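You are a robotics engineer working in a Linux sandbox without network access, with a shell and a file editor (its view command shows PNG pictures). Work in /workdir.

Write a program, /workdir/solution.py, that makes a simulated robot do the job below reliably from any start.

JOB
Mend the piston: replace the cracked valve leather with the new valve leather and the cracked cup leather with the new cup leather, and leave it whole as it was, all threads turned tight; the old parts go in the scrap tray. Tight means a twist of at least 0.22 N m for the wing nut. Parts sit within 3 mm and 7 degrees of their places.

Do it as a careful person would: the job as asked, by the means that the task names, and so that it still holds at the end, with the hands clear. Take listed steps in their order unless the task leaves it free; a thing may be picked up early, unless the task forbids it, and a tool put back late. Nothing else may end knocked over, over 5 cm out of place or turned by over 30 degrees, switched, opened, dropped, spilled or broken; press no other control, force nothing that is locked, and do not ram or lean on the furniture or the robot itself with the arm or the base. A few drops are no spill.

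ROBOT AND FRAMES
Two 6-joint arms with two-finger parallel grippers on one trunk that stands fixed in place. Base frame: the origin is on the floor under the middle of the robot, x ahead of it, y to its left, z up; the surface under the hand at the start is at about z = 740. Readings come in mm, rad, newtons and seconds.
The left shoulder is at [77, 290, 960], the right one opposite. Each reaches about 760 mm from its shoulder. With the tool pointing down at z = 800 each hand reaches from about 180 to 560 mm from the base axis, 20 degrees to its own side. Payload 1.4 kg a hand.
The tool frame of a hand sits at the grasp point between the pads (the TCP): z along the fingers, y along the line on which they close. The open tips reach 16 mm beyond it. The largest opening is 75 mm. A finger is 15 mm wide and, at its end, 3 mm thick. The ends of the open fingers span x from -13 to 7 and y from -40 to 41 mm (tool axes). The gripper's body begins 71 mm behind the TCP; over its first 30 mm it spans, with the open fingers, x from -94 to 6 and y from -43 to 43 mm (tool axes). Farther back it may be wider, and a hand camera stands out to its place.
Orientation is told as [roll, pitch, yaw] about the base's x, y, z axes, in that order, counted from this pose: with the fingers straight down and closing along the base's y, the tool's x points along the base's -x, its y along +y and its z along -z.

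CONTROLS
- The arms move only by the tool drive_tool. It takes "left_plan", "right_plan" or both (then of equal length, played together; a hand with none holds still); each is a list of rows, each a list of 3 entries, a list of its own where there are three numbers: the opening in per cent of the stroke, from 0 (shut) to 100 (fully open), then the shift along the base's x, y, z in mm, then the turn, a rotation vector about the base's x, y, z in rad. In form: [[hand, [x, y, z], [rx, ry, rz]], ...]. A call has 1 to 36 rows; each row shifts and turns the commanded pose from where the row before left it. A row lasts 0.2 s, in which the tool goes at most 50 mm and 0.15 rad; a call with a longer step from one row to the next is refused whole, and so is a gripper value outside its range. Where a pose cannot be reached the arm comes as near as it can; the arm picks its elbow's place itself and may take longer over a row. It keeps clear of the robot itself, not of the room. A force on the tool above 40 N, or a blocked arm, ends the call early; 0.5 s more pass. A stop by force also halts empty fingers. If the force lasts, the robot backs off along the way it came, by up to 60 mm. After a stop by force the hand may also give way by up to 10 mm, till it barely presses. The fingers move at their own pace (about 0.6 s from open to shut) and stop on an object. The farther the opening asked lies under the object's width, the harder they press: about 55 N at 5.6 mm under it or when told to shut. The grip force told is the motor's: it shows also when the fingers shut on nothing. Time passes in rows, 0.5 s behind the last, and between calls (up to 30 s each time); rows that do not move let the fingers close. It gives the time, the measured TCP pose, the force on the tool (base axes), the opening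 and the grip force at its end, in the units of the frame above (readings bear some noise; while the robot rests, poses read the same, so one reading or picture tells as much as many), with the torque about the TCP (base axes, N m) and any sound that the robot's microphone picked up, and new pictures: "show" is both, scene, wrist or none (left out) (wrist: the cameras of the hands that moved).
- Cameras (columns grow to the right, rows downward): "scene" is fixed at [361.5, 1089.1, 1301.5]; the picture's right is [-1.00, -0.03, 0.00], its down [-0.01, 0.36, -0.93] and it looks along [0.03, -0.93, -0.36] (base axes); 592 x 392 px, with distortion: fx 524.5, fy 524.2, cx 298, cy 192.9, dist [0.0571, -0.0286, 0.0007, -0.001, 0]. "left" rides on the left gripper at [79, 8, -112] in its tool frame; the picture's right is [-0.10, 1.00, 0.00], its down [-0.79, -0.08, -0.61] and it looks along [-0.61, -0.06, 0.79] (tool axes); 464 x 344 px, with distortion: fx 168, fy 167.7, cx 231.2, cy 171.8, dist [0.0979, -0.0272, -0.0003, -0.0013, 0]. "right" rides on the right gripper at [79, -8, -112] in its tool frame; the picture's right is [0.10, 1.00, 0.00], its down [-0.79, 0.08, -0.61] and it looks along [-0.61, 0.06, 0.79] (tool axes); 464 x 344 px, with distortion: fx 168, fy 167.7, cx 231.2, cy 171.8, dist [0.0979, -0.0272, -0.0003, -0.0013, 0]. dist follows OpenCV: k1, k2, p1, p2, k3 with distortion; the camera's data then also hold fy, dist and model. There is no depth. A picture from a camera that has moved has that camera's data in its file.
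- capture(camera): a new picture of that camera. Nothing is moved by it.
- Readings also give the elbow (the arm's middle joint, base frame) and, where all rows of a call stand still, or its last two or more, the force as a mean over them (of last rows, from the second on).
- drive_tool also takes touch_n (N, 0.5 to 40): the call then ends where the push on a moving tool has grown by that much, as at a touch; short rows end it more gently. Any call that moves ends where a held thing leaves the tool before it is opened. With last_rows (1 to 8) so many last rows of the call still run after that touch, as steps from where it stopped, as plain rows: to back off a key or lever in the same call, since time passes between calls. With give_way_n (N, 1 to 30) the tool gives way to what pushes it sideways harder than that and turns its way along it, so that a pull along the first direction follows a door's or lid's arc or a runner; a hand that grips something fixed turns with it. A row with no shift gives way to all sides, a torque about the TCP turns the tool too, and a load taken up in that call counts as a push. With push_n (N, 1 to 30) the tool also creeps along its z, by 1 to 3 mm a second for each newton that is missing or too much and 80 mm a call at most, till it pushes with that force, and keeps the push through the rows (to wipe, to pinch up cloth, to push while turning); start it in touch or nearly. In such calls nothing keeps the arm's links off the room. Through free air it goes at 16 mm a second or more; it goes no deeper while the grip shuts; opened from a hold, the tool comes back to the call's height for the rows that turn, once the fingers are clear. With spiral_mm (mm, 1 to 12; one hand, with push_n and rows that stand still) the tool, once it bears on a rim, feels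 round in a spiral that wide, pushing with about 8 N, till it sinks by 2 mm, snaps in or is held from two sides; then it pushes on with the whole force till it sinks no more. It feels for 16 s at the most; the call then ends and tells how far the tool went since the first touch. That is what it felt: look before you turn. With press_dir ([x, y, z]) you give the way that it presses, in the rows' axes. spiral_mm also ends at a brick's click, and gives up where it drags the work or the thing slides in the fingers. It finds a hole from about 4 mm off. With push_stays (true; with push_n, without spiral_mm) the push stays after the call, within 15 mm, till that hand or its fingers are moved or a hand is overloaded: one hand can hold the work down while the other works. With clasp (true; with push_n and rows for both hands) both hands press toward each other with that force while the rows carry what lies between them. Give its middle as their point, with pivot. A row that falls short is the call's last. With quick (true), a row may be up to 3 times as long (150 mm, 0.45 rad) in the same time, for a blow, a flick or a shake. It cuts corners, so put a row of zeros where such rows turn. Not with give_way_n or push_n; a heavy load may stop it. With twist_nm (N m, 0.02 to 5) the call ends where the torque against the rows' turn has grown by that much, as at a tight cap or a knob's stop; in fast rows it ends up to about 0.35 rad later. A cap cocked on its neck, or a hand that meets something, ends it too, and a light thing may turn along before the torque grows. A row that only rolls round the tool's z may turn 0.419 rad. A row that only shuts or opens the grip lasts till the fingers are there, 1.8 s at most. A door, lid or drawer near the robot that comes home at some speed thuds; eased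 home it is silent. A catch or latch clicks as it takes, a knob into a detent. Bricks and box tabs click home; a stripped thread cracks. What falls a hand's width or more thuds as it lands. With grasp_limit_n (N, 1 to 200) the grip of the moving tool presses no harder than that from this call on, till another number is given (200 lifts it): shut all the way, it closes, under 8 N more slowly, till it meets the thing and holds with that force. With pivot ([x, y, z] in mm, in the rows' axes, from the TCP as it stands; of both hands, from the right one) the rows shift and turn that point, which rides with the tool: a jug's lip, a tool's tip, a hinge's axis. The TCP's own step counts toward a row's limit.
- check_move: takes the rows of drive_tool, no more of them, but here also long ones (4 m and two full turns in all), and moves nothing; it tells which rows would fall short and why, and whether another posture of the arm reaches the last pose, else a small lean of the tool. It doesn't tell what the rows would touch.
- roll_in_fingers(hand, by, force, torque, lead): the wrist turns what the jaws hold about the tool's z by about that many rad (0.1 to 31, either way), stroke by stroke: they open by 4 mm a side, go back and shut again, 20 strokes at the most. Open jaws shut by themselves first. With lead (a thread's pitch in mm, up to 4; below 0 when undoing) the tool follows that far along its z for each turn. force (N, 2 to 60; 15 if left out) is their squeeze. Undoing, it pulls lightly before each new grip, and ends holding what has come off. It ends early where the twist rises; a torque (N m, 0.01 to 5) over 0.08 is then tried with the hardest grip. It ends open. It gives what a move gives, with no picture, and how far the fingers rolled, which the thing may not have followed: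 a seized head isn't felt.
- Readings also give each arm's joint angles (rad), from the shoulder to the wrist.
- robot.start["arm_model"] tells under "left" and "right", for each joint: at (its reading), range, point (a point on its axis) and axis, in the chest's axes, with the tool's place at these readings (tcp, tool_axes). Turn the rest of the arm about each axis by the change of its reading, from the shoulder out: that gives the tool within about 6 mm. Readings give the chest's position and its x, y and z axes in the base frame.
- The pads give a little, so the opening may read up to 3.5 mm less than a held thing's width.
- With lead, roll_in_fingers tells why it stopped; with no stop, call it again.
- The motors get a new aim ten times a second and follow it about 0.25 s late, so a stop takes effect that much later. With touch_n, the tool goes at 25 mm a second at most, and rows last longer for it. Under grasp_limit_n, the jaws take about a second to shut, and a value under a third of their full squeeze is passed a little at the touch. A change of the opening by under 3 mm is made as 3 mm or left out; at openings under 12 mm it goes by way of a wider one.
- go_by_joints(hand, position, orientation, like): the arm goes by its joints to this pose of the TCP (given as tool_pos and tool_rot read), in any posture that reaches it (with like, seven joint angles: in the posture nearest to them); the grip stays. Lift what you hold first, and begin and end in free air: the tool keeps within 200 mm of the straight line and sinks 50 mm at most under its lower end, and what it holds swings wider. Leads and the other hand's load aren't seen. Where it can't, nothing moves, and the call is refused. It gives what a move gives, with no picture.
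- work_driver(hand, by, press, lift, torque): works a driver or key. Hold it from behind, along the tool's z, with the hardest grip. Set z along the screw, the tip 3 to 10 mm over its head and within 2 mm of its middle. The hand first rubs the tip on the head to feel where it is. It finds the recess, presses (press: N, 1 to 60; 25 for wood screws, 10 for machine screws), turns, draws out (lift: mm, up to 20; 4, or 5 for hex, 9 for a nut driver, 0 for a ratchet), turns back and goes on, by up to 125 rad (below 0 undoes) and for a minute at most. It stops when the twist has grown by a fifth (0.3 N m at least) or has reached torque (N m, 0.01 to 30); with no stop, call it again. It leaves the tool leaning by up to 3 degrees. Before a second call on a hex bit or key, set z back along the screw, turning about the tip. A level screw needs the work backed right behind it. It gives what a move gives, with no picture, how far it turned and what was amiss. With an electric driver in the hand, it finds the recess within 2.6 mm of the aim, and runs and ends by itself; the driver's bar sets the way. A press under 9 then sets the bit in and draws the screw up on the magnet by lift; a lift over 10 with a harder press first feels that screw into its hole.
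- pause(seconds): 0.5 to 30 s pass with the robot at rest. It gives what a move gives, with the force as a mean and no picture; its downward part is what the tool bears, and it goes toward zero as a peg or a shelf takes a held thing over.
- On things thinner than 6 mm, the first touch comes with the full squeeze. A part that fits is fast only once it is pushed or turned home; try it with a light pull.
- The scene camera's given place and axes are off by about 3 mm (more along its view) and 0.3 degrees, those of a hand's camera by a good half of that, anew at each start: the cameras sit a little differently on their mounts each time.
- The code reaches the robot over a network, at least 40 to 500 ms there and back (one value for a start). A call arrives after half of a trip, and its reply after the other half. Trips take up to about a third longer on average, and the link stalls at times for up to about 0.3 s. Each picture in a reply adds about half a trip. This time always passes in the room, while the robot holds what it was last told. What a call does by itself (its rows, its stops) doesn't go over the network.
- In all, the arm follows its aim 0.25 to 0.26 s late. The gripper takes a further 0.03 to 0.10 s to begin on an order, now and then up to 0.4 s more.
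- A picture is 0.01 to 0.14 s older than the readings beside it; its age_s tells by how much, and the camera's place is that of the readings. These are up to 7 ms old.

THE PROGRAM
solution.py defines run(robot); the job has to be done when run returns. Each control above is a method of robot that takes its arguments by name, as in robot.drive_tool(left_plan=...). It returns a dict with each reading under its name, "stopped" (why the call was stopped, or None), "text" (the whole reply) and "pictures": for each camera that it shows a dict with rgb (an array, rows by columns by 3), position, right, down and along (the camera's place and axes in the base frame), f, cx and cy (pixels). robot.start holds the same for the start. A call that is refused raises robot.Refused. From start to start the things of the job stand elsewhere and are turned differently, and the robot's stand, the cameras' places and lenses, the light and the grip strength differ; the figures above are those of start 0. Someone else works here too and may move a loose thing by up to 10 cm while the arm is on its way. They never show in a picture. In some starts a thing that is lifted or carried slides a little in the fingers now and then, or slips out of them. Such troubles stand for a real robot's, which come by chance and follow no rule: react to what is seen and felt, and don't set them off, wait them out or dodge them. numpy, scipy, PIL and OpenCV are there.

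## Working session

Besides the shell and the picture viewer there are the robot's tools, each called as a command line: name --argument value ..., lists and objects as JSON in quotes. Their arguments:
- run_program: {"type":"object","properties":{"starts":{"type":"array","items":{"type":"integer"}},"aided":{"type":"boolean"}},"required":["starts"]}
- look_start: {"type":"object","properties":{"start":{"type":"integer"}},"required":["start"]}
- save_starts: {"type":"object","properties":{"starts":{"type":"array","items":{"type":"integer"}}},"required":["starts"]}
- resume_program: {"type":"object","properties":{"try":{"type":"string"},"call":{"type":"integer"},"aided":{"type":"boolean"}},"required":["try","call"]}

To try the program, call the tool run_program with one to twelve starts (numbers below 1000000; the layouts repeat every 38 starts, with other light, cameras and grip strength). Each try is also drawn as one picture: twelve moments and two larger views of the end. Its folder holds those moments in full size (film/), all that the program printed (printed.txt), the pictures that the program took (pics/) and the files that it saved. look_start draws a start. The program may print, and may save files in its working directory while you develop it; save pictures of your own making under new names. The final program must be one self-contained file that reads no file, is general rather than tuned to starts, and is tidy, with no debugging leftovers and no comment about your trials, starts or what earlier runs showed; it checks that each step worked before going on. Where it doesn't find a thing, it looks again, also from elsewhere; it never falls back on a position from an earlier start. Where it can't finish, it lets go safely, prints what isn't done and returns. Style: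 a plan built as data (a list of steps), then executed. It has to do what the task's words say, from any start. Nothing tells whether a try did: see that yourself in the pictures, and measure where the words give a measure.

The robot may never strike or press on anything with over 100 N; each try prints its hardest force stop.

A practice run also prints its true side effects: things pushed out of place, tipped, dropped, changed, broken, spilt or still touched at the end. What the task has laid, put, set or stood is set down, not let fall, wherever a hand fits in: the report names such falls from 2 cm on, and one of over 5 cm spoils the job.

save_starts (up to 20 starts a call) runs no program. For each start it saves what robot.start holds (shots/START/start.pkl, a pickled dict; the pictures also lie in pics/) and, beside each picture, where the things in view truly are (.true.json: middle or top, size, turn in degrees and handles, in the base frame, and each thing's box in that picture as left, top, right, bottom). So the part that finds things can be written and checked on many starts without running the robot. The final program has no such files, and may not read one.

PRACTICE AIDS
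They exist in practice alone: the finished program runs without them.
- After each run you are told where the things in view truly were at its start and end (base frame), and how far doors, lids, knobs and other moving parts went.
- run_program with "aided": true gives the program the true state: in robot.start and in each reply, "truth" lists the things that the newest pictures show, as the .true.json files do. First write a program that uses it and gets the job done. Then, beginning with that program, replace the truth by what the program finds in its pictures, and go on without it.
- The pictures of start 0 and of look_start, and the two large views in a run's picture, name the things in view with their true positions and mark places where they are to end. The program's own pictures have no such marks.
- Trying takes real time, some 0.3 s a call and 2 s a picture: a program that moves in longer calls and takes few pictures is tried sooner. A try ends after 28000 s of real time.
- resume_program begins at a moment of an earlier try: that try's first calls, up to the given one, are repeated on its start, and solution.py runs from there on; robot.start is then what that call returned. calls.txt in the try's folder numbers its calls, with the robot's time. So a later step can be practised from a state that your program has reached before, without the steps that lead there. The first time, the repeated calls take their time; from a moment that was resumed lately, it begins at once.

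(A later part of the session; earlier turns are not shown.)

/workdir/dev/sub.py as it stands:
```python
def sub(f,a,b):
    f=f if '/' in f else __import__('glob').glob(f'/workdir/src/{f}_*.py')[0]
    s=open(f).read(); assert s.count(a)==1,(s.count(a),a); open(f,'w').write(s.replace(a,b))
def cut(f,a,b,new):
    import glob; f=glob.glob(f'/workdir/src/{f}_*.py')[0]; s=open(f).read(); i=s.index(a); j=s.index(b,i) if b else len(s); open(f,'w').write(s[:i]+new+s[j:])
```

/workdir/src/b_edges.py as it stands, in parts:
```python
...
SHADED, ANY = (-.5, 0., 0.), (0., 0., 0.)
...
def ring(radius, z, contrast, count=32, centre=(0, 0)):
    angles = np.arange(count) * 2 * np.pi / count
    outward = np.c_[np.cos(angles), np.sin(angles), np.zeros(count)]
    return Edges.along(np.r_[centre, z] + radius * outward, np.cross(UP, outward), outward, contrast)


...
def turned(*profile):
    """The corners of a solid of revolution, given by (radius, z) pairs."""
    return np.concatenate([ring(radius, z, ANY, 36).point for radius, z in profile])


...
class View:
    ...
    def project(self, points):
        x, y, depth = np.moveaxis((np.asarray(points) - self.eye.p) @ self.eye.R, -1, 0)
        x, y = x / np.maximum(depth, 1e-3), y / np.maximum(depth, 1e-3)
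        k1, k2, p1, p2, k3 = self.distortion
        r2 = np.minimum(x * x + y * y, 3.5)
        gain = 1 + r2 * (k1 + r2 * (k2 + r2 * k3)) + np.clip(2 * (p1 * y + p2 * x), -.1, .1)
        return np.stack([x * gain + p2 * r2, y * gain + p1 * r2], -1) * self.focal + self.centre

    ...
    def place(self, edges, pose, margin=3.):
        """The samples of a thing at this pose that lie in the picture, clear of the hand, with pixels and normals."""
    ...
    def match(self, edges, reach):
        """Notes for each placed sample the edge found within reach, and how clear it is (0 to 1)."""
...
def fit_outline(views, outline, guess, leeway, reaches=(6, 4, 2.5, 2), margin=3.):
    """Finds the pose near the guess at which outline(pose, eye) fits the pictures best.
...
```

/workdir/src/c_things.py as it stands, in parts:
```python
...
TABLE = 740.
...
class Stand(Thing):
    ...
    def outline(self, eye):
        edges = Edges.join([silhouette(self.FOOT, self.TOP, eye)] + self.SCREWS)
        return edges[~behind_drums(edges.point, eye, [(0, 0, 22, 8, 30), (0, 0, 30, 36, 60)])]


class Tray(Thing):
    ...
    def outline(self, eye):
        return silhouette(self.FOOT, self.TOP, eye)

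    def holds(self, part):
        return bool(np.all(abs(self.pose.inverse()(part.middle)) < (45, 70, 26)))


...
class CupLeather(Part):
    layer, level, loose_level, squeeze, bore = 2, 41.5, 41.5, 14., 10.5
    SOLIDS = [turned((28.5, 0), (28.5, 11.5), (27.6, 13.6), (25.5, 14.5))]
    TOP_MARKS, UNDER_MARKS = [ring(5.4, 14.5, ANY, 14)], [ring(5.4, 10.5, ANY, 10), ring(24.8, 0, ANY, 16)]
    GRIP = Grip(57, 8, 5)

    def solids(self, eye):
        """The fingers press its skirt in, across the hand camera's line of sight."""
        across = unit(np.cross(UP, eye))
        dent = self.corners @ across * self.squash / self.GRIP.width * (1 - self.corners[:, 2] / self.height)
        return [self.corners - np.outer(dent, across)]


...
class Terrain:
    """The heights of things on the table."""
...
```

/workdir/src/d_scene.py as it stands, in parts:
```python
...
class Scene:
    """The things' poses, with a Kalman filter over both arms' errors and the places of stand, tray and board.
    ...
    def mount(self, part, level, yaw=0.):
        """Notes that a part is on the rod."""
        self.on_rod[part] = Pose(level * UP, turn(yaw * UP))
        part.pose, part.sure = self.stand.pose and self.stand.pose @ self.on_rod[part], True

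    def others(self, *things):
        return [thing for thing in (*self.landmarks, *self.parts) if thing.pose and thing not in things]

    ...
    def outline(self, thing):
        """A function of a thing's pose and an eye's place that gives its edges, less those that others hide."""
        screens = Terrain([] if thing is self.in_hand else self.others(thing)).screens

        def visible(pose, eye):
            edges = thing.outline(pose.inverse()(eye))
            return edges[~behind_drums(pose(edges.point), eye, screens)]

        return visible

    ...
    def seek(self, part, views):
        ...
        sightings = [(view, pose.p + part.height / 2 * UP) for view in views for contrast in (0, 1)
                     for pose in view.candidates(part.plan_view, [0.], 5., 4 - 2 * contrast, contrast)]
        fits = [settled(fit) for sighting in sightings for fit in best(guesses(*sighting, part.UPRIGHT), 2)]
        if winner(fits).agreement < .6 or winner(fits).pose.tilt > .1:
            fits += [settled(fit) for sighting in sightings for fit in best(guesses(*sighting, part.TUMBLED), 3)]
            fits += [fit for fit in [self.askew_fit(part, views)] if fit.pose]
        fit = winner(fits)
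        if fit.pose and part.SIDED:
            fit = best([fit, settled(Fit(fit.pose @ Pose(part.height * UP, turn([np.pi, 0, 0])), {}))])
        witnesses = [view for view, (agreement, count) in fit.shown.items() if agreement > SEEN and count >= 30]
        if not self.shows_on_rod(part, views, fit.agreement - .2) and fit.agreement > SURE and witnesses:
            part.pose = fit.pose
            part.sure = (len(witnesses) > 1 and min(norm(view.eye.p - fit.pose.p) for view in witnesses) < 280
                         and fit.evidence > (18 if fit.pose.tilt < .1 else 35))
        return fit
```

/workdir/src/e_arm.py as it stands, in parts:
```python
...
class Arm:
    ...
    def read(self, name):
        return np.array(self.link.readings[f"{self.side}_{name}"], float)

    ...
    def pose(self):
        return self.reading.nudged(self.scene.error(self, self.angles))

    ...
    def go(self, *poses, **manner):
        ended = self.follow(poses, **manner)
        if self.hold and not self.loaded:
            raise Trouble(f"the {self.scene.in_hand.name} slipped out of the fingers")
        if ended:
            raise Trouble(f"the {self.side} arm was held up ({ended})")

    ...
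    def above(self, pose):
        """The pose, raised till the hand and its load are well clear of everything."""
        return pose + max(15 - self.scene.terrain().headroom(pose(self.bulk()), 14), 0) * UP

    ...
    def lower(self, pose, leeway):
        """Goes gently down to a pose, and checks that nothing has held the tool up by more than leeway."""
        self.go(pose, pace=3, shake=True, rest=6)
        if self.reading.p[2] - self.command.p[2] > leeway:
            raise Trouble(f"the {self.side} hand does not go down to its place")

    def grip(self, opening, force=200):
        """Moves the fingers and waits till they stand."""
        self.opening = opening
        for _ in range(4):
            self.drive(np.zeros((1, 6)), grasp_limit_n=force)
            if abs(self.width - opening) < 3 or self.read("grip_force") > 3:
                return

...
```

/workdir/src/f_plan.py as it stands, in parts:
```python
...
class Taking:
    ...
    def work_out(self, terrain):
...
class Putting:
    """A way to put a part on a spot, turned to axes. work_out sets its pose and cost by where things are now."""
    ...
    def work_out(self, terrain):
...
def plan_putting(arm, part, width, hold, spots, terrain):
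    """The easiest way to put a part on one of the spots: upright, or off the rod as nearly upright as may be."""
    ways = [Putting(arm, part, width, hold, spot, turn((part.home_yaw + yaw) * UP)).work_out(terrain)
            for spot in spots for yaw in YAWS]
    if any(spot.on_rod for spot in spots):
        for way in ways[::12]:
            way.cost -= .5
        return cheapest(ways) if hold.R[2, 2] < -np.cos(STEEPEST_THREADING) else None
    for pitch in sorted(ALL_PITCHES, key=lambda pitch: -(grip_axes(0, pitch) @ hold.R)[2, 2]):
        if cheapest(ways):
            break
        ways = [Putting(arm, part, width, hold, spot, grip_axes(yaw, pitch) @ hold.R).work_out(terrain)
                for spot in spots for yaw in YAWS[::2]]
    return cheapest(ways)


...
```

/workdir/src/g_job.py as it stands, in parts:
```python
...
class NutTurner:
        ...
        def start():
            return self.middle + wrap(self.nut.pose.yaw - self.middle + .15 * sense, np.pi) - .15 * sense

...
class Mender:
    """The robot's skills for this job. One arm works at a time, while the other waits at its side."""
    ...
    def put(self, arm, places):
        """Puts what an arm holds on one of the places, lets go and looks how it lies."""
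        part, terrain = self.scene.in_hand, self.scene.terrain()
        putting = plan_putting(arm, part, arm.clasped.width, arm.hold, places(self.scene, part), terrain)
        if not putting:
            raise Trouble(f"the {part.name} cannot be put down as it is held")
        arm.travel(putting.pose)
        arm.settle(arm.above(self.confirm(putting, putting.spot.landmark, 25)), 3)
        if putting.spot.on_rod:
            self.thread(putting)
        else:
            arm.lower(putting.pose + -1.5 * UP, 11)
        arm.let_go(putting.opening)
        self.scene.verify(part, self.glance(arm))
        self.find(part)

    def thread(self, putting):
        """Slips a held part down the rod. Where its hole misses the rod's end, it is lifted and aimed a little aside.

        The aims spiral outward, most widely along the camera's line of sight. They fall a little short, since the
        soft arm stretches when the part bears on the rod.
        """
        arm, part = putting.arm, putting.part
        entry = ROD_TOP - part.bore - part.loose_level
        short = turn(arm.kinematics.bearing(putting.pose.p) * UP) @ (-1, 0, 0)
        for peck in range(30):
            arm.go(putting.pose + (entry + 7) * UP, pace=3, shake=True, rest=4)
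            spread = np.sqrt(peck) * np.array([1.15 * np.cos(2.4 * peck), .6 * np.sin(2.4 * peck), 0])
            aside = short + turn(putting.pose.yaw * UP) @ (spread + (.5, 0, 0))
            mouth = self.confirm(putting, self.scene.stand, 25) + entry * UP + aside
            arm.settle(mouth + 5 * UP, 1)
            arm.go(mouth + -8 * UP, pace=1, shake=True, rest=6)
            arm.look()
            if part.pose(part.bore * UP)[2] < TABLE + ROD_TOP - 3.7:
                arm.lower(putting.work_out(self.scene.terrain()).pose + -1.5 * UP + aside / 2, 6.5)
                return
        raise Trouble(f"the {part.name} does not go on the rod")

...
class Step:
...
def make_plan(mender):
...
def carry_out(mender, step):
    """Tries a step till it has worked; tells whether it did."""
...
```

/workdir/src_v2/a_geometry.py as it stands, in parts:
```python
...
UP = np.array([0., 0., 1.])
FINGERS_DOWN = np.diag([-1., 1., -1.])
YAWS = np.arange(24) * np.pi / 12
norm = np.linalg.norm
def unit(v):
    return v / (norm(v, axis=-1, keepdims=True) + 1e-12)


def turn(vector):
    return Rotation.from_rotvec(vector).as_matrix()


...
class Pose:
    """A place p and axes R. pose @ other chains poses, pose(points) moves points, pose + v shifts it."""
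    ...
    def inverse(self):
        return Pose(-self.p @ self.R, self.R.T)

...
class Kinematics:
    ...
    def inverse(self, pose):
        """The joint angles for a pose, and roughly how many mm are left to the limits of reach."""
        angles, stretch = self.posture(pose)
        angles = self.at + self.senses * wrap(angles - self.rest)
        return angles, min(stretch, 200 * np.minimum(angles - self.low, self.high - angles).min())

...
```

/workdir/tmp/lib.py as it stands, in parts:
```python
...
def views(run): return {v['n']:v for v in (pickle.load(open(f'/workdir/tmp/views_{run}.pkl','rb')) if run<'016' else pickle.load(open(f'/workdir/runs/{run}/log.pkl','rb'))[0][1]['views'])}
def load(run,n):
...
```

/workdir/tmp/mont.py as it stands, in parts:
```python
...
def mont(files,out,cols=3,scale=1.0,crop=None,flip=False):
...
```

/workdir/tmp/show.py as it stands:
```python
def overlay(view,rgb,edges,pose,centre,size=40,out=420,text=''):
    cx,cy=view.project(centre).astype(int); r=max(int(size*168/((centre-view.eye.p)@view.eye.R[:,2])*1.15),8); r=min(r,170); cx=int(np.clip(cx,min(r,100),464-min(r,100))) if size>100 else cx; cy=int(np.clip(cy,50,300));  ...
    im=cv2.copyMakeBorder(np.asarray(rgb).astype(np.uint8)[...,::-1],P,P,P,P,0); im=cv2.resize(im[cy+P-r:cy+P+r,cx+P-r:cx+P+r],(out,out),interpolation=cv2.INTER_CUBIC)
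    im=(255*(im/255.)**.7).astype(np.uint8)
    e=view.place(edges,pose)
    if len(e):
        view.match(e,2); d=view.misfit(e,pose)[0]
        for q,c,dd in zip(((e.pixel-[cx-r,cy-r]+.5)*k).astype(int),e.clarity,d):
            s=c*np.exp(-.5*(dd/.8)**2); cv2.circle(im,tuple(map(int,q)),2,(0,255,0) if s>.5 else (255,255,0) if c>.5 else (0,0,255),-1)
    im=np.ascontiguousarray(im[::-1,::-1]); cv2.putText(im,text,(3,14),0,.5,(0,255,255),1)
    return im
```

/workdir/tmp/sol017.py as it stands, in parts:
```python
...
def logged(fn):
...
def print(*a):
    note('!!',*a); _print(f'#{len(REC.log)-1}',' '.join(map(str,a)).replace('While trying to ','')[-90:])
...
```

```bash
cd /workdir; awk '/STEP turn the wing/{f=1} /STEP see that/{f=0} f' runs/023_start34/notes.txt | grep -E 'on rod|CLASP|!!| g0 ' | grep -v lim200 | cut -c1-200 | tail -52 | sed -e 's/([0-9., \[]*\], /(/' -e "s/{'twist_nm': 0.3[^}]*}//"
```

```text
   #363 t855.5 r 1r g0 d[0. 0. 0.] rz0.00 {'grasp_limit_n': 200.0} -> [486.1, -65.1, 831.8] F [0.4, -0.1, 0.4] Tz -0.03 w 16.2 51.0  [('head pan, tilt', [-0.014, 1.037])]
 CLASP 16.2 51.0 dz -2.4 ([485.0, -70.0, 815.0], 114.0, 0, [803.0, 827.0])
   #364 t858.4 r 11r g0 d[ 0.4 12.2 -1.7] rz-3.15  -> [484.2, -51.2, 830.6] F [-7.5, -4.2, -0.2] Tz 0.1 w 16.2 50.6  [('head pan, tilt', [-0.014, 1.037])]
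  nut on rod 0.55 level 62.7 seen 62.7 yaw -68 ([485.0, -70.0, 814.0], -67.0, 0, [802.0, 826.0])
   #369 t867.5 r 1r g0 d[0. 0. 0.] rz0.00 {'grasp_limit_n': 200.0} -> [485.7, -65.2, 832.2] F [0.6, 0.0, -0.7] Tz 0.04 w 16.2 50.6  [('head pan, tilt', [-0.014, 1.037])]
 CLASP 16.2 50.6 dz -1.4 ([485.0, -70.0, 814.0], -66.0, 0, [802.0, 826.0])
   #370 t870.4 r 11r g0 d[ 0.6 12.5 -2. ] rz-3.13  -> [485.4, -53.4, 830.7] F [-6.4, -4.4, 0.0] Tz 0.12 w 16.2 51.0  [('head pan, tilt', [-0.014, 1.037])]
  nut on rod 0.50 level 62.0 seen 61.8 yaw -68 ([485.0, -70.0, 814.0], 114.0, 0, [802.0, 826.0])
   #375 t879.6 r 1r g0 d[0. 0. 0.] rz0.00 {'grasp_limit_n': 200.0} -> [485.5, -65.2, 831.5] F [-0.2, 0.5, -0.9] Tz 0.05 w 16.2 51.1  [('head pan, tilt', [-0.014, 1.037])]
 CLASP 16.2 51.1 dz -2.1 ([485.0, -70.0, 814.0], 114.0, 0, [802.0, 826.0])
   #376 t882.5 r 11r g0 d[ 1.  12.3 -1.8] rz-3.13  -> [484.7, -51.9, 830.5] F [-2.0, -1.5, 0.0] Tz 0.07 w 16.2 50.4  [('head pan, tilt', [-0.014, 1.037])]
  nut on rod 0.49 level 61.2 seen 59.6 yaw -67 ([485.0, -70.0, 813.0], -66.0, 0, [801.0, 825.0])
   #381 t891.7 r 1r g0 d[0. 0. 0.] rz0.00 {'grasp_limit_n': 200.0} -> [486.4, -66.5, 830.1] F [2.3, 0.9, 0.8] Tz -0.03 w 16.2 50.5  [('head pan, tilt', [-0.014, 1.037])]
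 CLASP 16.2 50.5 dz -1.5 ([485.0, -70.0, 813.0], -66.0, 0, [801.0, 825.0])
   #382 t894.6 r 11r g0 d[ 0.4 12.8 -1.9] rz-3.13  -> [484.9, -51.2, 829.1] F [-7.3, -5.8, 0.2] Tz 0.09 w 16.2 51.1  [('head pan, tilt', [-0.014, 1.037])]
  nut on rod 0.50 level 60.3 seen 59.4 yaw -68 ([485.0, -70.0, 812.0], 114.0, 0, [800.0, 824.0])
   #387 t903.5 r 1r g0 d[0. 0. 0.] rz0.00 {'grasp_limit_n': 200.0} -> [486.1, -66.8, 829.6] F [-0.5, 0.7, 0.3] Tz -0.06 w 16.2 50.9  [('head pan, tilt', [-0.014, 1.037])]
 CLASP 16.2 50.9 dz -1.5 ([485.0, -70.0, 812.0], 114.0, 0, [800.0, 824.0])
   #388 t906.4 r 11r g0 d[ 0.5 12.9 -2. ] rz-3.12  -> [485.2, -52.8, 828.3] F [-8.0, -4.2, -0.5] Tz 0.11 w 16.2 50.6  [('head pan, tilt', [-0.014, 1.037])]
  nut on rod 0.51 level 59.6 seen 58.1 yaw -67 ([485.0, -70.0, 811.0], -65.0, 0, [799.0, 823.0])
   #393 t915.4 r 1r g0 d[0. 0. 0.] rz0.00 {'grasp_limit_n': 200.0} -> [486.3, -66.5, 826.4] F [-0.2, -0.6, -0.1] Tz -0.03 w 38.9 50.8  [('head pan, tilt', [-0.014, 1.037])]
!! While trying to turn the wing nut tight: the fingers did not close on the wing nut.
  nut on rod 0.63 level 59.6 seen 59.4 yaw 113 ([485.0, -70.0, 811.0], -65.0, 0, [799.0, 823.0])
  nut on rod 0.51 level 59.6 seen 58.1 yaw 113 ([485.0, -70.0, 811.0], -65.0, 0, [799.0, 823.0])
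   #406 t942.5 r 1r g0 d[0. 0. 0.] rz0.00 {'grasp_limit_n': 200.0} -> [486.1, -66.1, 829.1] F [-2.5, -1.0, 1.0] Tz -0.04 w 16.2 51.2  [('head pan, tilt', [-0.014, 1.037])]
 CLASP 16.2 51.2 dz -1.7 ([485.0, -70.0, 811.0], -65.0, 0, [799.0, 823.0])
   #407 t945.5 r 11r g0 d[ 0.4 12.7 -1.9] rz-3.14  -> [484.4, -52.0, 827.9] F [-5.2, -1.7, -0.5] Tz 0.08 w 16.2 50.9  [('head pan, tilt', [-0.014, 1.037])]
  nut on rod 0.56 level 58.8 seen 57.1 yaw -67 ([485.0, -70.0, 811.0], 114.0, 0, [799.0, 823.0])
   #412 t954.6 r 1r g0 d[0. 0. 0.] rz0.00 {'grasp_limit_n': 200.0} -> [486.5, -66.2, 829.0] F [1.6, 0.6, 1.1] Tz 0.01 w 16.2 51.0  [('head pan, tilt', [-0.014, 1.037])]
 CLASP 16.2 51.0 dz -0.4 ([485.0, -70.0, 811.0], 114.0, 0, [799.0, 823.0])
   #413 t957.5 r 11r g0 d[ 0.3 12.8 -1.9] rz-3.14  -> [484.5, -52.1, 827.6] F [-4.7, -2.9, -0.5] Tz 0.08 w 16.2 51.4  [('head pan, tilt', [-0.014, 1.037])]
  nut on rod 0.55 level 57.9 seen 56.9 yaw -67 ([485.0, -70.0, 810.0], -66.0, 0, [798.0, 822.0])
   #418 t966.6 r 1r g0 d[0. 0. 0.] rz0.00 {'grasp_limit_n': 200.0} -> [486.3, -66.5, 826.8] F [1.1, 0.7, 0.5] Tz 0.07 w 16.2 51.0  [('head pan, tilt', [-0.014, 1.037])]
 CLASP 16.2 51.0 dz -1.9 ([485.0, -70.0, 810.0], -66.0, 0, [798.0, 822.0])
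   #419 t972.4 r 25r g0 d[ 0.3 12.9 -1.8] rz-3.14  -> [484.9, -51.3, 825.5] F [-7.8, -3.6, -0.1] Tz 0.1 w 16.2 51.2  [('head pan, tilt', [-0.014, 1.037])]
  nut on rod 0.54 level 57.1 seen 57.1 yaw -66 ([485.0, -70.0, 809.0], 115.0, 0, [797.0, 821.0])
   #424 t981.7 r 1r g0 d[0. 0. 0.] rz0.00 {'grasp_limit_n': 200.0} -> [486.7, -66.8, 827.6] F [1.4, -0.6, 1.6] Tz 0.01 w 16.2 51.3  [('head pan, tilt', [-0.014, 1.037])]
 CLASP 16.2 51.3 dz -0.3 ([485.0, -70.0, 809.0], 116.0, 0, [797.0, 821.0])
   #425 t987.4 r 25r g0 d[ 0.3 12.9 -1.5] rz-3.15  -> [484.1, -50.9, 826.4] F [-3.6, -1.3, -0.8] Tz 0.05 w 16.2 51.0  [('head pan, tilt', [-0.014, 1.037])]
  nut on rod 0.59 level 56.4 seen 56.3 yaw -67 ([485.0, -70.0, 808.0], -65.0, 0, [796.0, 820.0])
   #430 t997.0 r 1r g0 d[0. 0. 0.] rz0.00 {'grasp_limit_n': 200.0} -> [486.2, -66.0, 825.4] F [-2.0, -0.1, 0.7] Tz -0.04 w 16.2 51.0  [('head pan, tilt', [-0.014, 1.037])]
 CLASP 16.2 51.0 dz -1.7 ([485.0, -70.0, 808.0], -65.0, 0, [796.0, 820.0])
   #431 t1000.5 r 25r g0 d[ 0.4 12.8 -1.7] rz-3.14  -> [476.9, -58.2, 829.4] F [1.1, 1.7, 0.8] Tz -0.18 w 16.5 50.7 stopped in row 15 (right hand): the torque grew by the amount asked
   #432 t1001.4 r 1r g0 d[ 3.8  0.1 -0.1] rz-0.03  -> [476.8, -57.9, 829.0] F [-2.8, -2.4, 1.1] Tz 0.09 w 16.2 50.9  [('head pan, tilt', [-0.014, 1.037])]
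   #433 t1002.2 r 1r g0 d[ 0.   0.2 -0. ] rz-0.02  -> [476.8, -57.9, 829.2] F [0.0, -0.6, 0.0] Tz 0.12 w 16.2 51.2  [('head pan, tilt', [-0.014, 1.037])]
   #434 t1003.1 r 1r g0 d[ 0.   0.2 -0. ] rz-0.02  -> [476.8, -57.9, 829.4] F [3.8, 1.9, 1.5] Tz 0.15 w 16.2 51.2  [('head pan, tilt', [-0.014, 1.037])]
   #435 t1004.1 r 1r g0 d[ 0.   0.2 -0. ] rz-0.02  -> [477.7, -59.4, 828.8] F [-5.2, -4.0, 0.7] Tz 0.1 w 16.2 51.4  [('head pan, tilt', [-0.014, 1.037])]
   #436 t1004.9 r 1r g0 d[ 0.   0.2 -0. ] rz-0.02  -> [477.1, -57.9, 829.0] F [-1.5, -2.1, 0.6] Tz 0.26 w 16.2 50.9  [('head pan, tilt', [-0.014, 1.037])]
   #437 t1005.8 r 1r g0 d[ 0.   0.2 -0. ] rz-0.02  -> [477.3, -57.9, 829.0] F [-0.8, -2.5, -1.0] Tz 0.27 w 16.5 51.0  [('head pan, tilt', [-0.014, 1.037])]
   #438 t1006.6 r 1r g0 d[ 0.   0.2 -0. ] rz-0.02  -> [477.4, -58.0, 829.2] F [-1.3, -2.0, 0.2] Tz 0.38 w 16.5 50.9  [('head pan, tilt', [-0.014, 1.037])]
   #439 t1007.5 r 1r g0 d[ 0.   0.2 -0. ] rz-0.02  -> [476.9, -57.2, 829.0] F [-1.3, -2.7, 0.1] Tz 0.56 w 16.5 50.7  [('head pan, tilt', [-0.014, 1.037])]
  nut on rod 0.71 level 56.0 seen 56.4 yaw 19 ([485.0, -70.0, 808.0], -161.0, 0, [796.0, 820.0])
```

```bash
cd /workdir; s(){ grep -v '^   #' runs/023_start$1/notes.txt | grep -B3 -A0 'no longer' | grep -v 'on rod' | cut -c1-175; echo ==; }; s 11; s 21; s 26; s 29; grep -h WRONG runs/023_*/notes.txt | cut -c1-150 | grep -v '/180' | head
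```

```text
  seek oval sure True 0.60 ev 54 [(0.63, 59), (0.61, 60), (0.56, 60)] (-0,0,1)T4/174
 TAKE cracked valve leather right yaw 1.57 pitch 0.30 slack 18 cost 2.9 [ 480.14 -144.73  759.08] ([483.0, -144.0, 745.0], 62.0, 174, [739.0, 750.0])
  G178 r st 0.91 tr 0.90 bd 0.98 ocup 0.84(-0,-1,0) oval? 0.26(-0,0,1)T4/174
!! While trying to put the cracked valve leather in the scrap tray: the cracked valve leather is no longer where it was.
--
  seek oval sure True 0.63 ev 58 [(0.61, 59), (0.66, 59), (0.62, 60)] (-0,0,1)T6/174
 TAKE cracked valve leather right yaw 1.57 pitch 0.30 slack 18 cost 3.1 [ 480.05 -144.66  759.46] ([483.0, -144.0, 745.0], 62.0, 174, [739.0, 750.0])
  G187 r st 0.92 tr 0.95 bd 0.93 ocup 0.79(0,-1,0) oval? 0.22(-0,0,1)T6/174
!! While trying to put the cracked valve leather in the scrap tray: the cracked valve leather is no longer where it was.
--
  seek oval sure True 0.63 ev 59 [(0.62, 59), (0.68, 59), (0.6, 60)] (-0,0,1)T6/174
 TAKE cracked valve leather right yaw 1.57 pitch 0.30 slack 18 cost 3.1 [ 480.08 -144.65  759.6 ] ([483.0, -144.0, 745.0], 62.0, 174, [739.0, 750.0])
  G196 r st 0.92 tr 0.95 bd 0.94 ocup 0.84(0,-1,1) oval? 0.22(-0,0,1)T6/174
!! While trying to put the cracked valve leather in the scrap tray: the cracked valve leather is no longer where it was.
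==
STEP put the new valve leather on the rod t 587.7 # 214
 TAKE new valve leather right yaw -0.02 pitch 0.10 slack 18 cost 6.8 [ 521.38 -292.5   761.58] ([515.0, 106.0, 772.0], -92.0, 0, [770.0, 774.0])
  G216 r tr 0.81 bd 0.92 ocup 0.83(-1,-1,0) oval 0.74(-1,0,2)T19/18 nval? 0.17(16,-399,-21)T48/0
!! While trying to put the new valve leather on the rod: the new valve leather is no longer where it was.
--
STEP put the new cup leather on the rod t 805.6 # 290
 TAKE new cup leather right yaw 1.05 pitch 0.30 slack 18 cost 2.0 [328.93 101.09 759.98] ([340.0, 101.0, 747.0], -180.0, 0, [740.0, 754.0])
  G293 r bd 0.72 ncup? 0.02(58,62,0)
!! While trying to put the new cup leather on the rod: the new cup leather is no longer where it was.
==
  seek ocup sure True 0.66 ev 80 [(0.54, 79), (0.74, 75), (0.69, 69)] (0,-1,-0)T129/51WRONG
 TAKE cracked cup leather right yaw 1.59 pitch 0.80 slack 18 cost 17.2 [462.2  -18.07 779.17] ([461.0, -9.0, 766.0], -107.0, 51, [736.0, 797.0])
  G164 r st 0.74 tr 0.65 bd 0.72 ocup? 0.23(0,-1,-0)T129/51
!! While trying to put the cracked cup leather in the scrap tray: the cracked cup leather is no longer where it was.
==
STEP put the valve seat back t 533.4 # 229
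 TAKE valve seat right yaw 1.05 pitch 0.30 slack 18 cost 0.2 [ 334.51 -110.05  761.29] ([345.0, -106.0, 749.0], -86.0, 0, [740.0, 758.0])
  G232 r st 0.90 tr 0.95 bd 0.98 nut 0.82(-1,-1,0) seat? 0.02(51,29,-0)
!! While trying to put the valve seat back: the valve seat is no longer where it was.
==
  G3 l st 0.93 tr 0.84(-23,-3)WRONG bd 0.66(21,-15)WRONG
  seek nval sure True 0.58 ev 36 [(0.69, 45), (0.68, 45), (0.32, 39)] (17,-397,-21)T48/0WRONG
  seek ocup sure True 0.66 ev 80 [(0.54, 79), (0.74, 75), (0.69, 69)] (0,-1,-0)T129/51WRONG
  G3 l st 0.90 tr 0.83(-13,-3) bd 0.73(14,-5)WRONG
  G3 l st 0.90 tr? 0.89(16,3) bd 0.79(-16,6)WRONG
```

```bash
cd /workdir; cat tmp/lib.py; cat tmp/replay.py; cat dev/n.sh
```

```text
import os; os.environ['OMP_NUM_THREADS']='1'
import pickle,sys,time,glob
for f in sorted(glob.glob('/workdir/src/[a-z]_*.py')): exec(open(f).read())
exec(open('/workdir/tmp/show.py').read()); sys.path.insert(0,'/workdir/tmp'); from mont import mont
np.set_printoptions(precision=2,suppress=True,linewidth=200); cv2.setNumThreads(1)
SH={'nut':'wing nut','seat':'valve seat','ocup':'cracked cup leather','oval':'cracked valve leather','ncup':'new cup leather','nval':'new valve leather'}
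@cache
def views(run): return {v['n']:v for v in (pickle.load(open(f'/workdir/tmp/views_{run}.pkl','rb')) if run<'016' else pickle.load(open(f'/workdir/runs/{run}/log.pkl','rb'))[0][1]['views'])}
def load(run,n):
    v=views(run)[n]
    P=dict(nut=WingNut('wing nut',BRASS),seat=Seat('valve seat',BRASS),ocup=CupLeather('cracked cup leather',GREY),oval=ValveLeather('cracked valve leather',GREY),ncup=CupLeather('new cup leather',TAN),nval=ValveLeather('new valve leather',TAN))
    sc=Scene(list(P.values()))
    for m,p in zip(sc.landmarks,v['marks']): m.pose=p and Pose(*p); m.sure=True
    view=View(v['pic'],Pose(*v['mount']),v['width']); view.eye=Pose(*v['eye']); view.raw=v['pic']['rgb']; view.n=n; view.v=v
    off=np.r_[v['stand'][:2]-v['origin'][0],0]
    for p in P.values():
        t=v['truth'].get(p.name) or next((w['truth'][p.name] for w in views(run).values() if p.name in w['truth']),None); p.truth=t
        if t:
            R=turn(np.radians(t['yaw'])*UP)@turn([np.radians(t['tilt']),0,0]); p.true=t['centre']+off
            p.pose=Pose(p.true-R[:,2]*p.height/2,R); p.sure=True
            if v['parts'][p.name][2]: sc.on_rod[p]=sc.stand.pose.inverse()@p.pose
            if v['held']==p.name: sc.in_hand=p
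    return sc,P,view
import os; os.environ['OMP_NUM_THREADS']='1'
import sys
def replay(run,n,path=None):
    g={}; exec(open(path or f'/workdir/runs/{run}/solution.py').read(),g); g['_print']=lambda *a:None
    try: g['resumed'](g['main'],f'/workdir/runs/{run}/log.pkl',n)(None)
    except SystemExit: pass
    return {k:v for k,v in g.items() if k!='print'}
#!/bin/bash
# n.sh run from to
awk -v a=$2 -v b=$3 '{ if (match($0,/^   #[0-9]+/)) n=substr($0,5,RLENGTH-4)+0; if (n>=a && n<=b && $0 !~ /capture/) print }' /workdir/runs/$1/notes.txt | sed "s/\[('stops so far.*//; s/{'grasp_limit_n': \([0-9.]*\)}/lim\1/" | cut -c1-${W:-200}
```

```bash
cd /workdir; cat tmp/show.py tmp/mont.py; cat > tmp/v30.py <<'EOF'
exec(open('/workdir/tmp/lib.py').read())
ims=[]
for run,n,k in [('023_start11',178,'oval'),('023_start11',174,'oval'),('023_start26',164,'ocup'),('023_start21',216,'nval'),('023_start23',330,'ncup'),('023_start23',332,'ncup')]:
    sc,P,v=load(run,n); p=P[k]; pose=Pose(*v.v['parts'][p.name][0])
    c=v.project(pose.p).round().astype(int); im=np.pad(v.raw,((80,80),(80,80),(0,0)))[c[1]+20:c[1]+140,c[0]+20:c[0]+140]
    im=cv2.resize(im,None,fx=3,fy=3,interpolation=cv2.INTER_CUBIC)
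    e=v.match(v.place(sc.outline(p)(pose,v.eye.p),pose),2)
    for q,cl in zip(e.pixel,e.clarity): cv2.circle(im,tuple(((q-c+60.33)*3).round().astype(int).tolist()),1,(int(255*(1-cl)),int(255*cl),0),-1)
    ims.append(im)
from PIL import Image
Image.fromarray(np.vstack([np.hstack(ims[:3]),np.hstack(ims[3:])])).save('/workdir/tmp/v30.png')
EOF
python3 tmp/v30.py
```

```text
def overlay(view,rgb,edges,pose,centre,size=40,out=420,text=''):
    cx,cy=view.project(centre).astype(int); r=max(int(size*168/((centre-view.eye.p)@view.eye.R[:,2])*1.15),8); r=min(r,170); cx=int(np.clip(cx,min(r,100),464-min(r,100))) if size>100 else cx; cy=int(np.clip(cy,50,300)); k=out/2/r; P=600
    im=cv2.copyMakeBorder(np.asarray(rgb).astype(np.uint8)[...,::-1],P,P,P,P,0); im=cv2.resize(im[cy+P-r:cy+P+r,cx+P-r:cx+P+r],(out,out),interpolation=cv2.INTER_CUBIC)
    im=(255*(im/255.)**.7).astype(np.uint8)
    e=view.place(edges,pose)
    if len(e):
        view.match(e,2); d=view.misfit(e,pose)[0]
        for q,c,dd in zip(((e.pixel-[cx-r,cy-r]+.5)*k).astype(int),e.clarity,d):
            s=c*np.exp(-.5*(dd/.8)**2); cv2.circle(im,tuple(map(int,q)),2,(0,255,0) if s>.5 else (255,255,0) if c>.5 else (0,0,255),-1)
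    im=np.ascontiguousarray(im[::-1,::-1]); cv2.putText(im,text,(3,14),0,.5,(0,255,255),1)
    return im
import sys, cv2, numpy as np, glob
def mont(files,out,cols=3,scale=1.0,crop=None,flip=False):
    ims=[]
    for f in files:
        im=cv2.imread(f) if isinstance(f,str) else f
        if crop: im=im[crop[1]:crop[3],crop[0]:crop[2]]
        if flip: im=im[::-1,::-1]
        im=cv2.resize(im,None,fx=scale,fy=scale,interpolation=cv2.INTER_CUBIC)
        if isinstance(f,str): cv2.putText(im,f.split('/')[-1][:-4],(3,14),0,0.5,(0,255,255),1)
        ims.append(im)
    H=max(i.shape[0] for i in ims);W=max(i.shape[1] for i in ims)
    ims=[cv2.copyMakeBorder(i,0,H-i.shape[0],0,W-i.shape[1],0) for i in ims]
    while len(ims)%cols: ims.append(np.zeros_like(ims[0]))
    cv2.imwrite(out,np.vstack([np.hstack(ims[i:i+cols]) for i in range(0,len(ims),cols)]))
if __name__=='__main__':
    out=sys.argv[1];cols=int(sys.argv[2]);scale=float(sys.argv[3])
    crop=None if sys.argv[4]=='-' else [int(x) for x in sys.argv[4].split(',')]
    mont(sys.argv[5:],out,cols,scale,crop)
```

View /workdir/tmp/v30.png

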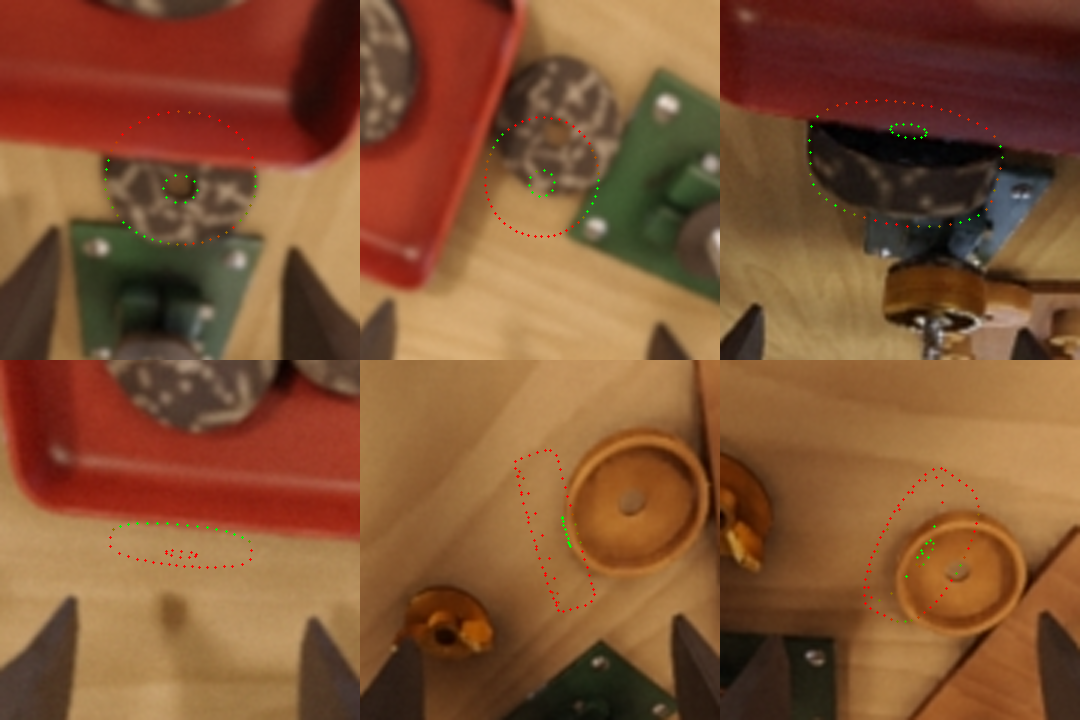

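```bash
cd /workdir; cp -r src src_v3; cat > tmp/v31.py <<'EOF'
exec(open('/workdir/tmp/lib.py').read())
run='023_start23'; ims=[]
ns=[n for n,v in views(run).items() if n>231 and not v['held'] and v['truth']['new cup leather']['tilt']>170]
print(ns)
for n in ns[::3][:8]:
    sc,P,v=load(run,n); p=P['ncup']
    f=fit_outline([v],sc.outline(p),p.pose,Scene.SNUG)
    up=fit_outline([v],sc.outline(p),p.pose@Pose(p.height*UP,turn([np.pi,0,0])),Scene.SNUG)
    ims.append(overlay(v,v.raw,sc.outline(p)(f.pose,v.eye.p),f.pose,p.middle,36,300,f"{n} {f.agreement:.2f} up {up.agreement:.2f} {(f.pose.p-p.pose.p)[:2].round(1)}"))
mont(ims,'/workdir/tmp/v31.png',4)
EOF
python3 tmp/v31.py
```

```text
[235, 237, 239, 241, 244, 256, 258, 260, 262, 264, 267, 279, 281, 283, 285, 288, 291, 303, 305, 307, 309, 311, 314, 326, 328, 330, 332, 335, 337, 339, 342, 344, 346, 349, 351, 353]
```

View /workdir/tmp/v31.png

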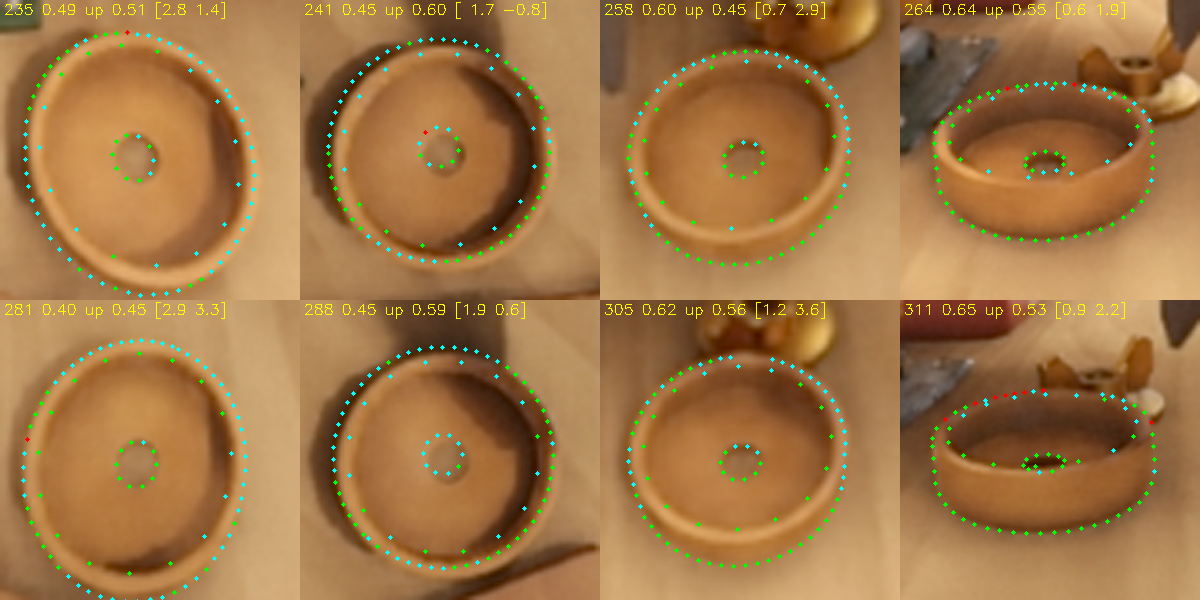

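```bash
cd /workdir; cat > tmp/t32.py <<'EOF'
exec(open('/workdir/tmp/lib.py').read())
inv=[];up=[]
run='023_start23'
for n,v in views(run).items():
    if n>231 and not v['held'] and v['truth']['new cup leather']['tilt']>170: inv.append(load(run,n))
for r in sorted(glob.glob('/workdir/runs/022_*')):
    r=r.split('/')[-1]; c=0
    for n,v in views(r).items():
        t=v['truth'].get('new cup leather')
        if t and v['origin'] and v['held']!='new cup leather' and t['tilt']<1 and t['centre'][2]<750 and norm(v['eye'][0]-t['centre'])<215 and n>12 and c<3:
            d=load(r,n); p=d[1]['ncup']
            if fit_outline([d[2]],d[0].outline(p),p.pose,Scene.SNUG).count>55: up.append(d); c+=1; d[2].v=None
    views.cache_clear()
pickle.dump((inv,up),open('/workdir/tmp/cups.pkl','wb'))
print(len(inv),len(up))
def ev(S,prof,marks=None,flip=False):
    a=[];e=[]
    for sc,P,v in S:
        p=P['ncup']; p.corners=turned(*prof)
        if marks: p.UNDER_MARKS=marks
        g=p.pose@Pose(p.height*UP,turn([np.pi,0,0])) if flip else p.pose
        f=fit_outline([v],sc.outline(p),g,Scene.SNUG); a.append(f.agreement); e.append(norm((f.pose.p-g.p)[:2]))
    return np.array(a),np.mean(e)
for prof in [((28.5,0),(28.5,11.5),(27.6,13.6),(25.5,14.5)),((26.5,0),(27.9,.6),(28.5,2),(28.5,11.5),(27.6,13.6),(25.5,14.5)),((26,0),(27.4,.6),(28,2),(28,11.5),(27.1,13.6),(25,14.5)),((26,1),(27.4,1.6),(28,3),(28,11.5),(27.1,13.6),(25,14.5)),((25.5,0),(26.9,.6),(27.5,2),(27.5,11.5),(26.6,13.6),(24.5,14.5)),((25.5,0),(26.9,.6),(27.5,2),(28.3,11.5),(27.4,13.6),(25.3,14.5)),((25.5,1),(26.9,1.6),(27.5,3),(28.3,11.5),(27.4,13.6),(25.3,14.5))]:
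    a,e=ev(inv,prof); b,f=ev(up,prof); print(prof[:4],f'inv {a.mean():.2f} {e:.1f} up {b.mean():.2f} {f:.1f}')
EOF
python3 tmp/t32.py
```

```text
36 17
((28.5, 0), (28.5, 11.5), (27.6, 13.6), (25.5, 14.5)) inv 0.54 3.1 up 0.83 1.8
((26.5, 0), (27.9, 0.6), (28.5, 2), (28.5, 11.5)) inv 0.54 3.0 up 0.77 2.1
((26, 0), (27.4, 0.6), (28, 2), (28, 11.5)) inv 0.59 3.1 up 0.63 2.4
((26, 1), (27.4, 1.6), (28, 3), (28, 11.5)) inv 0.62 3.0 up 0.57 2.7
((25.5, 0), (26.9, 0.6), (27.5, 2), (27.5, 11.5)) inv 0.64 3.2 up 0.47 2.5
((25.5, 0), (26.9, 0.6), (27.5, 2), (28.3, 11.5)) inv 0.62 3.0 up 0.63 2.6
((25.5, 1), (26.9, 1.6), (27.5, 3), (28.3, 11.5)) inv 0.65 2.9 up 0.59 2.9
```

```bash
cd /workdir; cat > tmp/t33.py <<'EOF'
exec(open('/workdir/tmp/lib.py').read())
inv,up=pickle.load(open('/workdir/tmp/cups.pkl','rb'))
def ev(S,prof,marks=None,flip=False):
    a=[];e=[]
    for sc,P,v in S:
        p=P['ncup']; p.corners=turned(*prof)
        if marks is not None: p.UNDER_MARKS=marks
        g=p.pose@Pose(p.height*UP,turn([np.pi,0,0])) if flip else p.pose
        f=fit_outline([v],sc.outline(p),g,Scene.SNUG); a.append(f.agreement); e.append(f.evidence)
    return np.array(a),np.array(e)
old=((28.5,0),(28.5,11.5),(27.6,13.6),(25.5,14.5))
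a0,e0=ev(inv,old,flip=True); b0,f0=ev(up,old)
print('upright model on inv',a0.mean(),'on up',b0.mean())
for r0,z0 in [(26,0),(26.5,.5),(27,1),(27,2),(27.5,2)]:
  for r1 in (28.5,):
    prof=((r0,z0),(r1,11.5),(27.6,13.6),(25.5,14.5)); print(prof[:2],ev(inv,prof,[])[0].mean().round(2))
prof=((26.5,.5),(28.5,11.5),(27.6,13.6),(25.5,14.5))
for r,z in [(23.5,0),(24,0),(24.5,0),(23.5,1.5),(24,1.5),(24.5,1.5),(24,3)]:
  for c in (SHADED,):
    m=[ring(5.4,10.5,ANY,10),ring(r,z,c,30)]
    a,e=ev(inv,prof,m); b,f=ev(up,prof,m,True)
    print(r,z,c,f'inv {a.mean():.2f} margin mean {(e-e0).mean():.0f} min {(e-e0).min():.0f} | on up {b.mean():.2f} margin mean {(f0-f).mean():.0f} min {(f0-f).min():.0f}')
EOF
python3 tmp/t33.py
```

```text
upright model on inv 0.5123445412197031 on up 0.8253829983649633
((26, 0), (28.5, 11.5)) 0.67
((26.5, 0.5), (28.5, 11.5)) 0.65
((27, 1), (28.5, 11.5)) 0.62
((27, 2), (28.5, 11.5)) 0.65
((27.5, 2), (28.5, 11.5)) 0.63
23.5 0 (-0.5, 0.0, 0.0) inv 0.52 margin mean 6 min -5 | on up 0.31 margin mean 34 min 18
24 0 (-0.5, 0.0, 0.0) inv 0.56 margin mean 10 min -2 | on up 0.32 margin mean 34 min 18
24.5 0 (-0.5, 0.0, 0.0) inv 0.62 margin mean 16 min 2 | on up 0.32 margin mean 34 min 15
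23.5 1.5 (-0.5, 0.0, 0.0) inv 0.52 margin mean 6 min -6 | on up 0.31 margin mean 35 min 20
24 1.5 (-0.5, 0.0, 0.0) inv 0.55 margin mean 9 min -2 | on up 0.31 margin mean 34 min 22
24.5 1.5 (-0.5, 0.0, 0.0) inv 0.60 margin mean 14 min -1 | on up 0.32 margin mean 34 min 21
24 3 (-0.5, 0.0, 0.0) inv 0.53 margin mean 7 min -13 | on up 0.31 margin mean 34 min 19
```

```bash
cd /workdir; python3 - <<'EOF'
s=open('tmp/t33.py').read()
s=s[:s.index('for r0,z0')]+'''
for prof in [((26,0),(28.5,11.5),(27.6,13.6),(25.5,14.5)),((27,2),(28.5,11.5),(27.6,13.6),(25.5,14.5))]:
 for r,z in [(24.5,0),(25,0),(25.5,0),(25,1),(25.5,1),(25.5,2),(26,2)]:
    m=[ring(5.4,10.5,ANY,10),ring(r,z,SHADED,30)]
    a,e=ev(inv,prof,m); b,f=ev(up,prof,m,True)
    print(prof[0],r,z,f'inv {a.mean():.2f} margin mean {(e-e0).mean():.0f} min {(e-e0).min():.0f} | on up {b.mean():.2f} margin mean {(f0-f).mean():.0f} min {(f0-f).min():.0f}')
'''
exec(s)
EOF
```

```text
upright model on inv 0.5123445412197031 on up 0.8253829983649633
(26, 0) 24.5 0 inv 0.63 margin mean 17 min -0 | on up 0.32 margin mean 34 min 16
(26, 0) 25 0 inv 0.69 margin mean 23 min 3 | on up 0.32 margin mean 33 min 15
(26, 0) 25.5 0 inv 0.73 margin mean 26 min 7 | on up 0.33 margin mean 32 min 14
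(26, 0) 25 1 inv 0.68 margin mean 22 min 2 | on up 0.31 margin mean 35 min 15
(26, 0) 25.5 1 inv 0.71 margin mean 25 min 4 | on up 0.31 margin mean 34 min 15
(26, 0) 25.5 2 inv 0.67 margin mean 21 min -12 | on up 0.30 margin mean 35 min 18
(26, 0) 26 2 inv 0.69 margin mean 23 min -11 | on up 0.31 margin mean 35 min 19
(27, 2) 24.5 0 inv 0.62 margin mean 16 min 0 | on up 0.28 margin mean 37 min 12
(27, 2) 25 0 inv 0.68 margin mean 22 min 3 | on up 0.29 margin mean 37 min 11
(27, 2) 25.5 0 inv 0.71 margin mean 25 min 6 | on up 0.30 margin mean 36 min 12
(27, 2) 25 1 inv 0.67 margin mean 20 min 3 | on up 0.27 margin mean 38 min 12
(27, 2) 25.5 1 inv 0.70 margin mean 23 min 2 | on up 0.29 margin mean 37 min 10
(27, 2) 25.5 2 inv 0.65 margin mean 19 min -7 | on up 0.27 margin mean 38 min 12
(27, 2) 26 2 inv 0.66 margin mean 20 min -6 | on up 0.27 margin mean 39 min 11
```

```bash
cd /workdir; cat > tmp/edit8.py <<'EOF'
import sys; sys.path.insert(0,'dev')
from sub import *
sub('c','''    def holds(self, part):
''','''    def hides(self, points, eye):
        """Which points lie behind its walls."""
        rays = eye - points
        at_rim = points + rays * np.clip((TABLE + 28 - points[:, 2:]) / (rays[:, 2:] + 1e-9), 0, 1)
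        inside = np.all(abs(self.pose.inverse()([points, at_rim])[..., :2]) < (57, 82.5), -1)
        return inside[0] != inside[1]

    def holds(self, part):
''')
sub('d','''        screens = Terrain([] if thing is self.in_hand else self.others(thing)).screens

        def visible(pose, eye):
            edges = thing.outline(pose.inverse()(eye))
''','''        others = [] if thing is self.in_hand else self.others(thing)
        screens = Terrain(others).screens

        def visible(pose, eye):
            edges = thing.outline(pose.inverse()(eye))
            if self.tray in others and self.tray.sure:
                edges = edges[~self.tray.hides(pose(edges.point), eye)]
''')
sub('c','''    TOP_MARKS, UNDER_MARKS = [ring(5.4, 14.5, ANY, 14)], [ring(5.4, 10.5, ANY, 10), ring(24.8, 0, ANY, 16)]
''','''    FROM_BELOW = turned((26, 0), (28.5, 11.5), (27.6, 13.6), (25.5, 14.5))
    TOP_MARKS, UNDER_MARKS = [ring(5.4, 14.5, ANY, 14)], [ring(5.4, 10.5, ANY, 10), ring(25.5, 0, SHADED, 30)]
''')
sub('c','''        """The fingers press its skirt in, across the hand camera's line of sight."""
        across = unit(np.cross(UP, eye))
        dent = self.corners @ across * self.squash / self.GRIP.width * (1 - self.corners[:, 2] / self.height)
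        return [self.corners - np.outer(dent, across)]
''','''        """From below its rounded lip shows. The fingers press its skirt in, across the camera's line of sight."""
        corners, across = self.corners if eye[2] > 0 else self.FROM_BELOW, unit(np.cross(UP, eye))
        dent = corners @ across * self.squash / self.GRIP.width * (1 - corners[:, 2] / self.height)
        return [corners - np.outer(dent, across)]
''')
sub('a','''FINGERS_DOWN = np.diag([-1., 1., -1.])
''','''FINGERS_DOWN, UPSIDE_DOWN = np.diag([-1., 1., -1.]), np.diag([1., -1., -1.])
''')
sub('d','Pose(part.height * UP, turn([np.pi, 0, 0]))','Pose(part.height * UP, UPSIDE_DOWN)')
sub('f','''    """The easiest way to put a part on one of the spots: upright, or off the rod as nearly upright as may be."""
    ways = [Putting(arm, part, width, hold, spot, turn((part.home_yaw + yaw) * UP)).work_out(terrain)
''','''    """The easiest way to put a part on one of the spots, or None.

    It goes on the rod upright, in the tray with either side up, and on the table as nearly upright as may be.
    """
    scrap = any(isinstance(spot.landmark, Tray) for spot in spots)
    flat = UPSIDE_DOWN if scrap and hold.R[2, 2] > 0 else np.eye(3)
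    ways = [Putting(arm, part, width, hold, spot, turn((part.home_yaw + yaw) * UP) @ flat).work_out(terrain)
''')
sub('g','''            self.thread(putting)
        else:
''','''            self.thread(putting)
        elif abs(putting.axes[2, 2]) < .45:
            self.tip_over(putting)
        else:
''')
sub('g','''    def thread(self, putting):
''','''    def tip_over(self, putting):
        """Drags a part that is held on edge along the table, in a light grip, till it leans towards its underside."""
        arm, drag = putting.arm, -15 * unit(putting.spot.landmark.pose.R @ putting.axes[:, 2] * (1, 1, 0))
        arm.go(arm.above(putting.pose + -drag))
        arm.lower(putting.pose + (-drag - 2 * UP), 11)
        arm.grip(0, 6)
        arm.go(putting.pose + -5 * UP, putting.pose + (drag - 9 * UP), pace=1.5, rest=3)

    def thread(self, putting):
''')
EOF
python3 tmp/edit8.py
cat > dev/cold.py <<'EOF'
def cold(name,on_rod,steps,prelude=None):
    def fn(robot):
        global M
        live=robot.start; robot.start=pickle.load(open(f'/workdir/runs/{name}/log.pkl','rb'))[0][2]
        ORIGIN.append(np.array(next(t for t in robot.start['truth'] if t['name']=='wing nut')['centre'][:2]))
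        M=m=Mender(robot); m.arms[0].link.readings=live
        for a in m.arms: a.command=a.reading; a.gain=3.; a.grip(75)
        m.scene.on_rod={}
        for p in m.scene.parts: p.pose=None; p.sure=False
        for k in on_rod: p=getattr(m,k); m.scene.mount(p,p.level)
        plan=make_plan(m)
        if prelude: prelude(m)
        for s in steps:
            s=plan[s] if isinstance(s,int) else Step('test',s,(m,))
            if not carry_out(m,s): print('failed',s.aim); break
    return logged(fn)
EOF
sed -n 228,242p runs/023_start23/calls.txt | cut -c1-150
```

```text
228 552.5 s drive_tool
229 555.8 s drive_tool
230 556.0 s capture
231 559.6 s drive_tool
232 564.1 s drive_tool
233 565.3 s drive_tool
234 566.8 s drive_tool
235 568.1 s drive_tool
236 570.7 s drive_tool
237 570.9 s capture
238 573.6 s drive_tool
239 573.8 s capture
240 576.5 s drive_tool
241 576.7 s capture
242 601.5 s drive_tool
```

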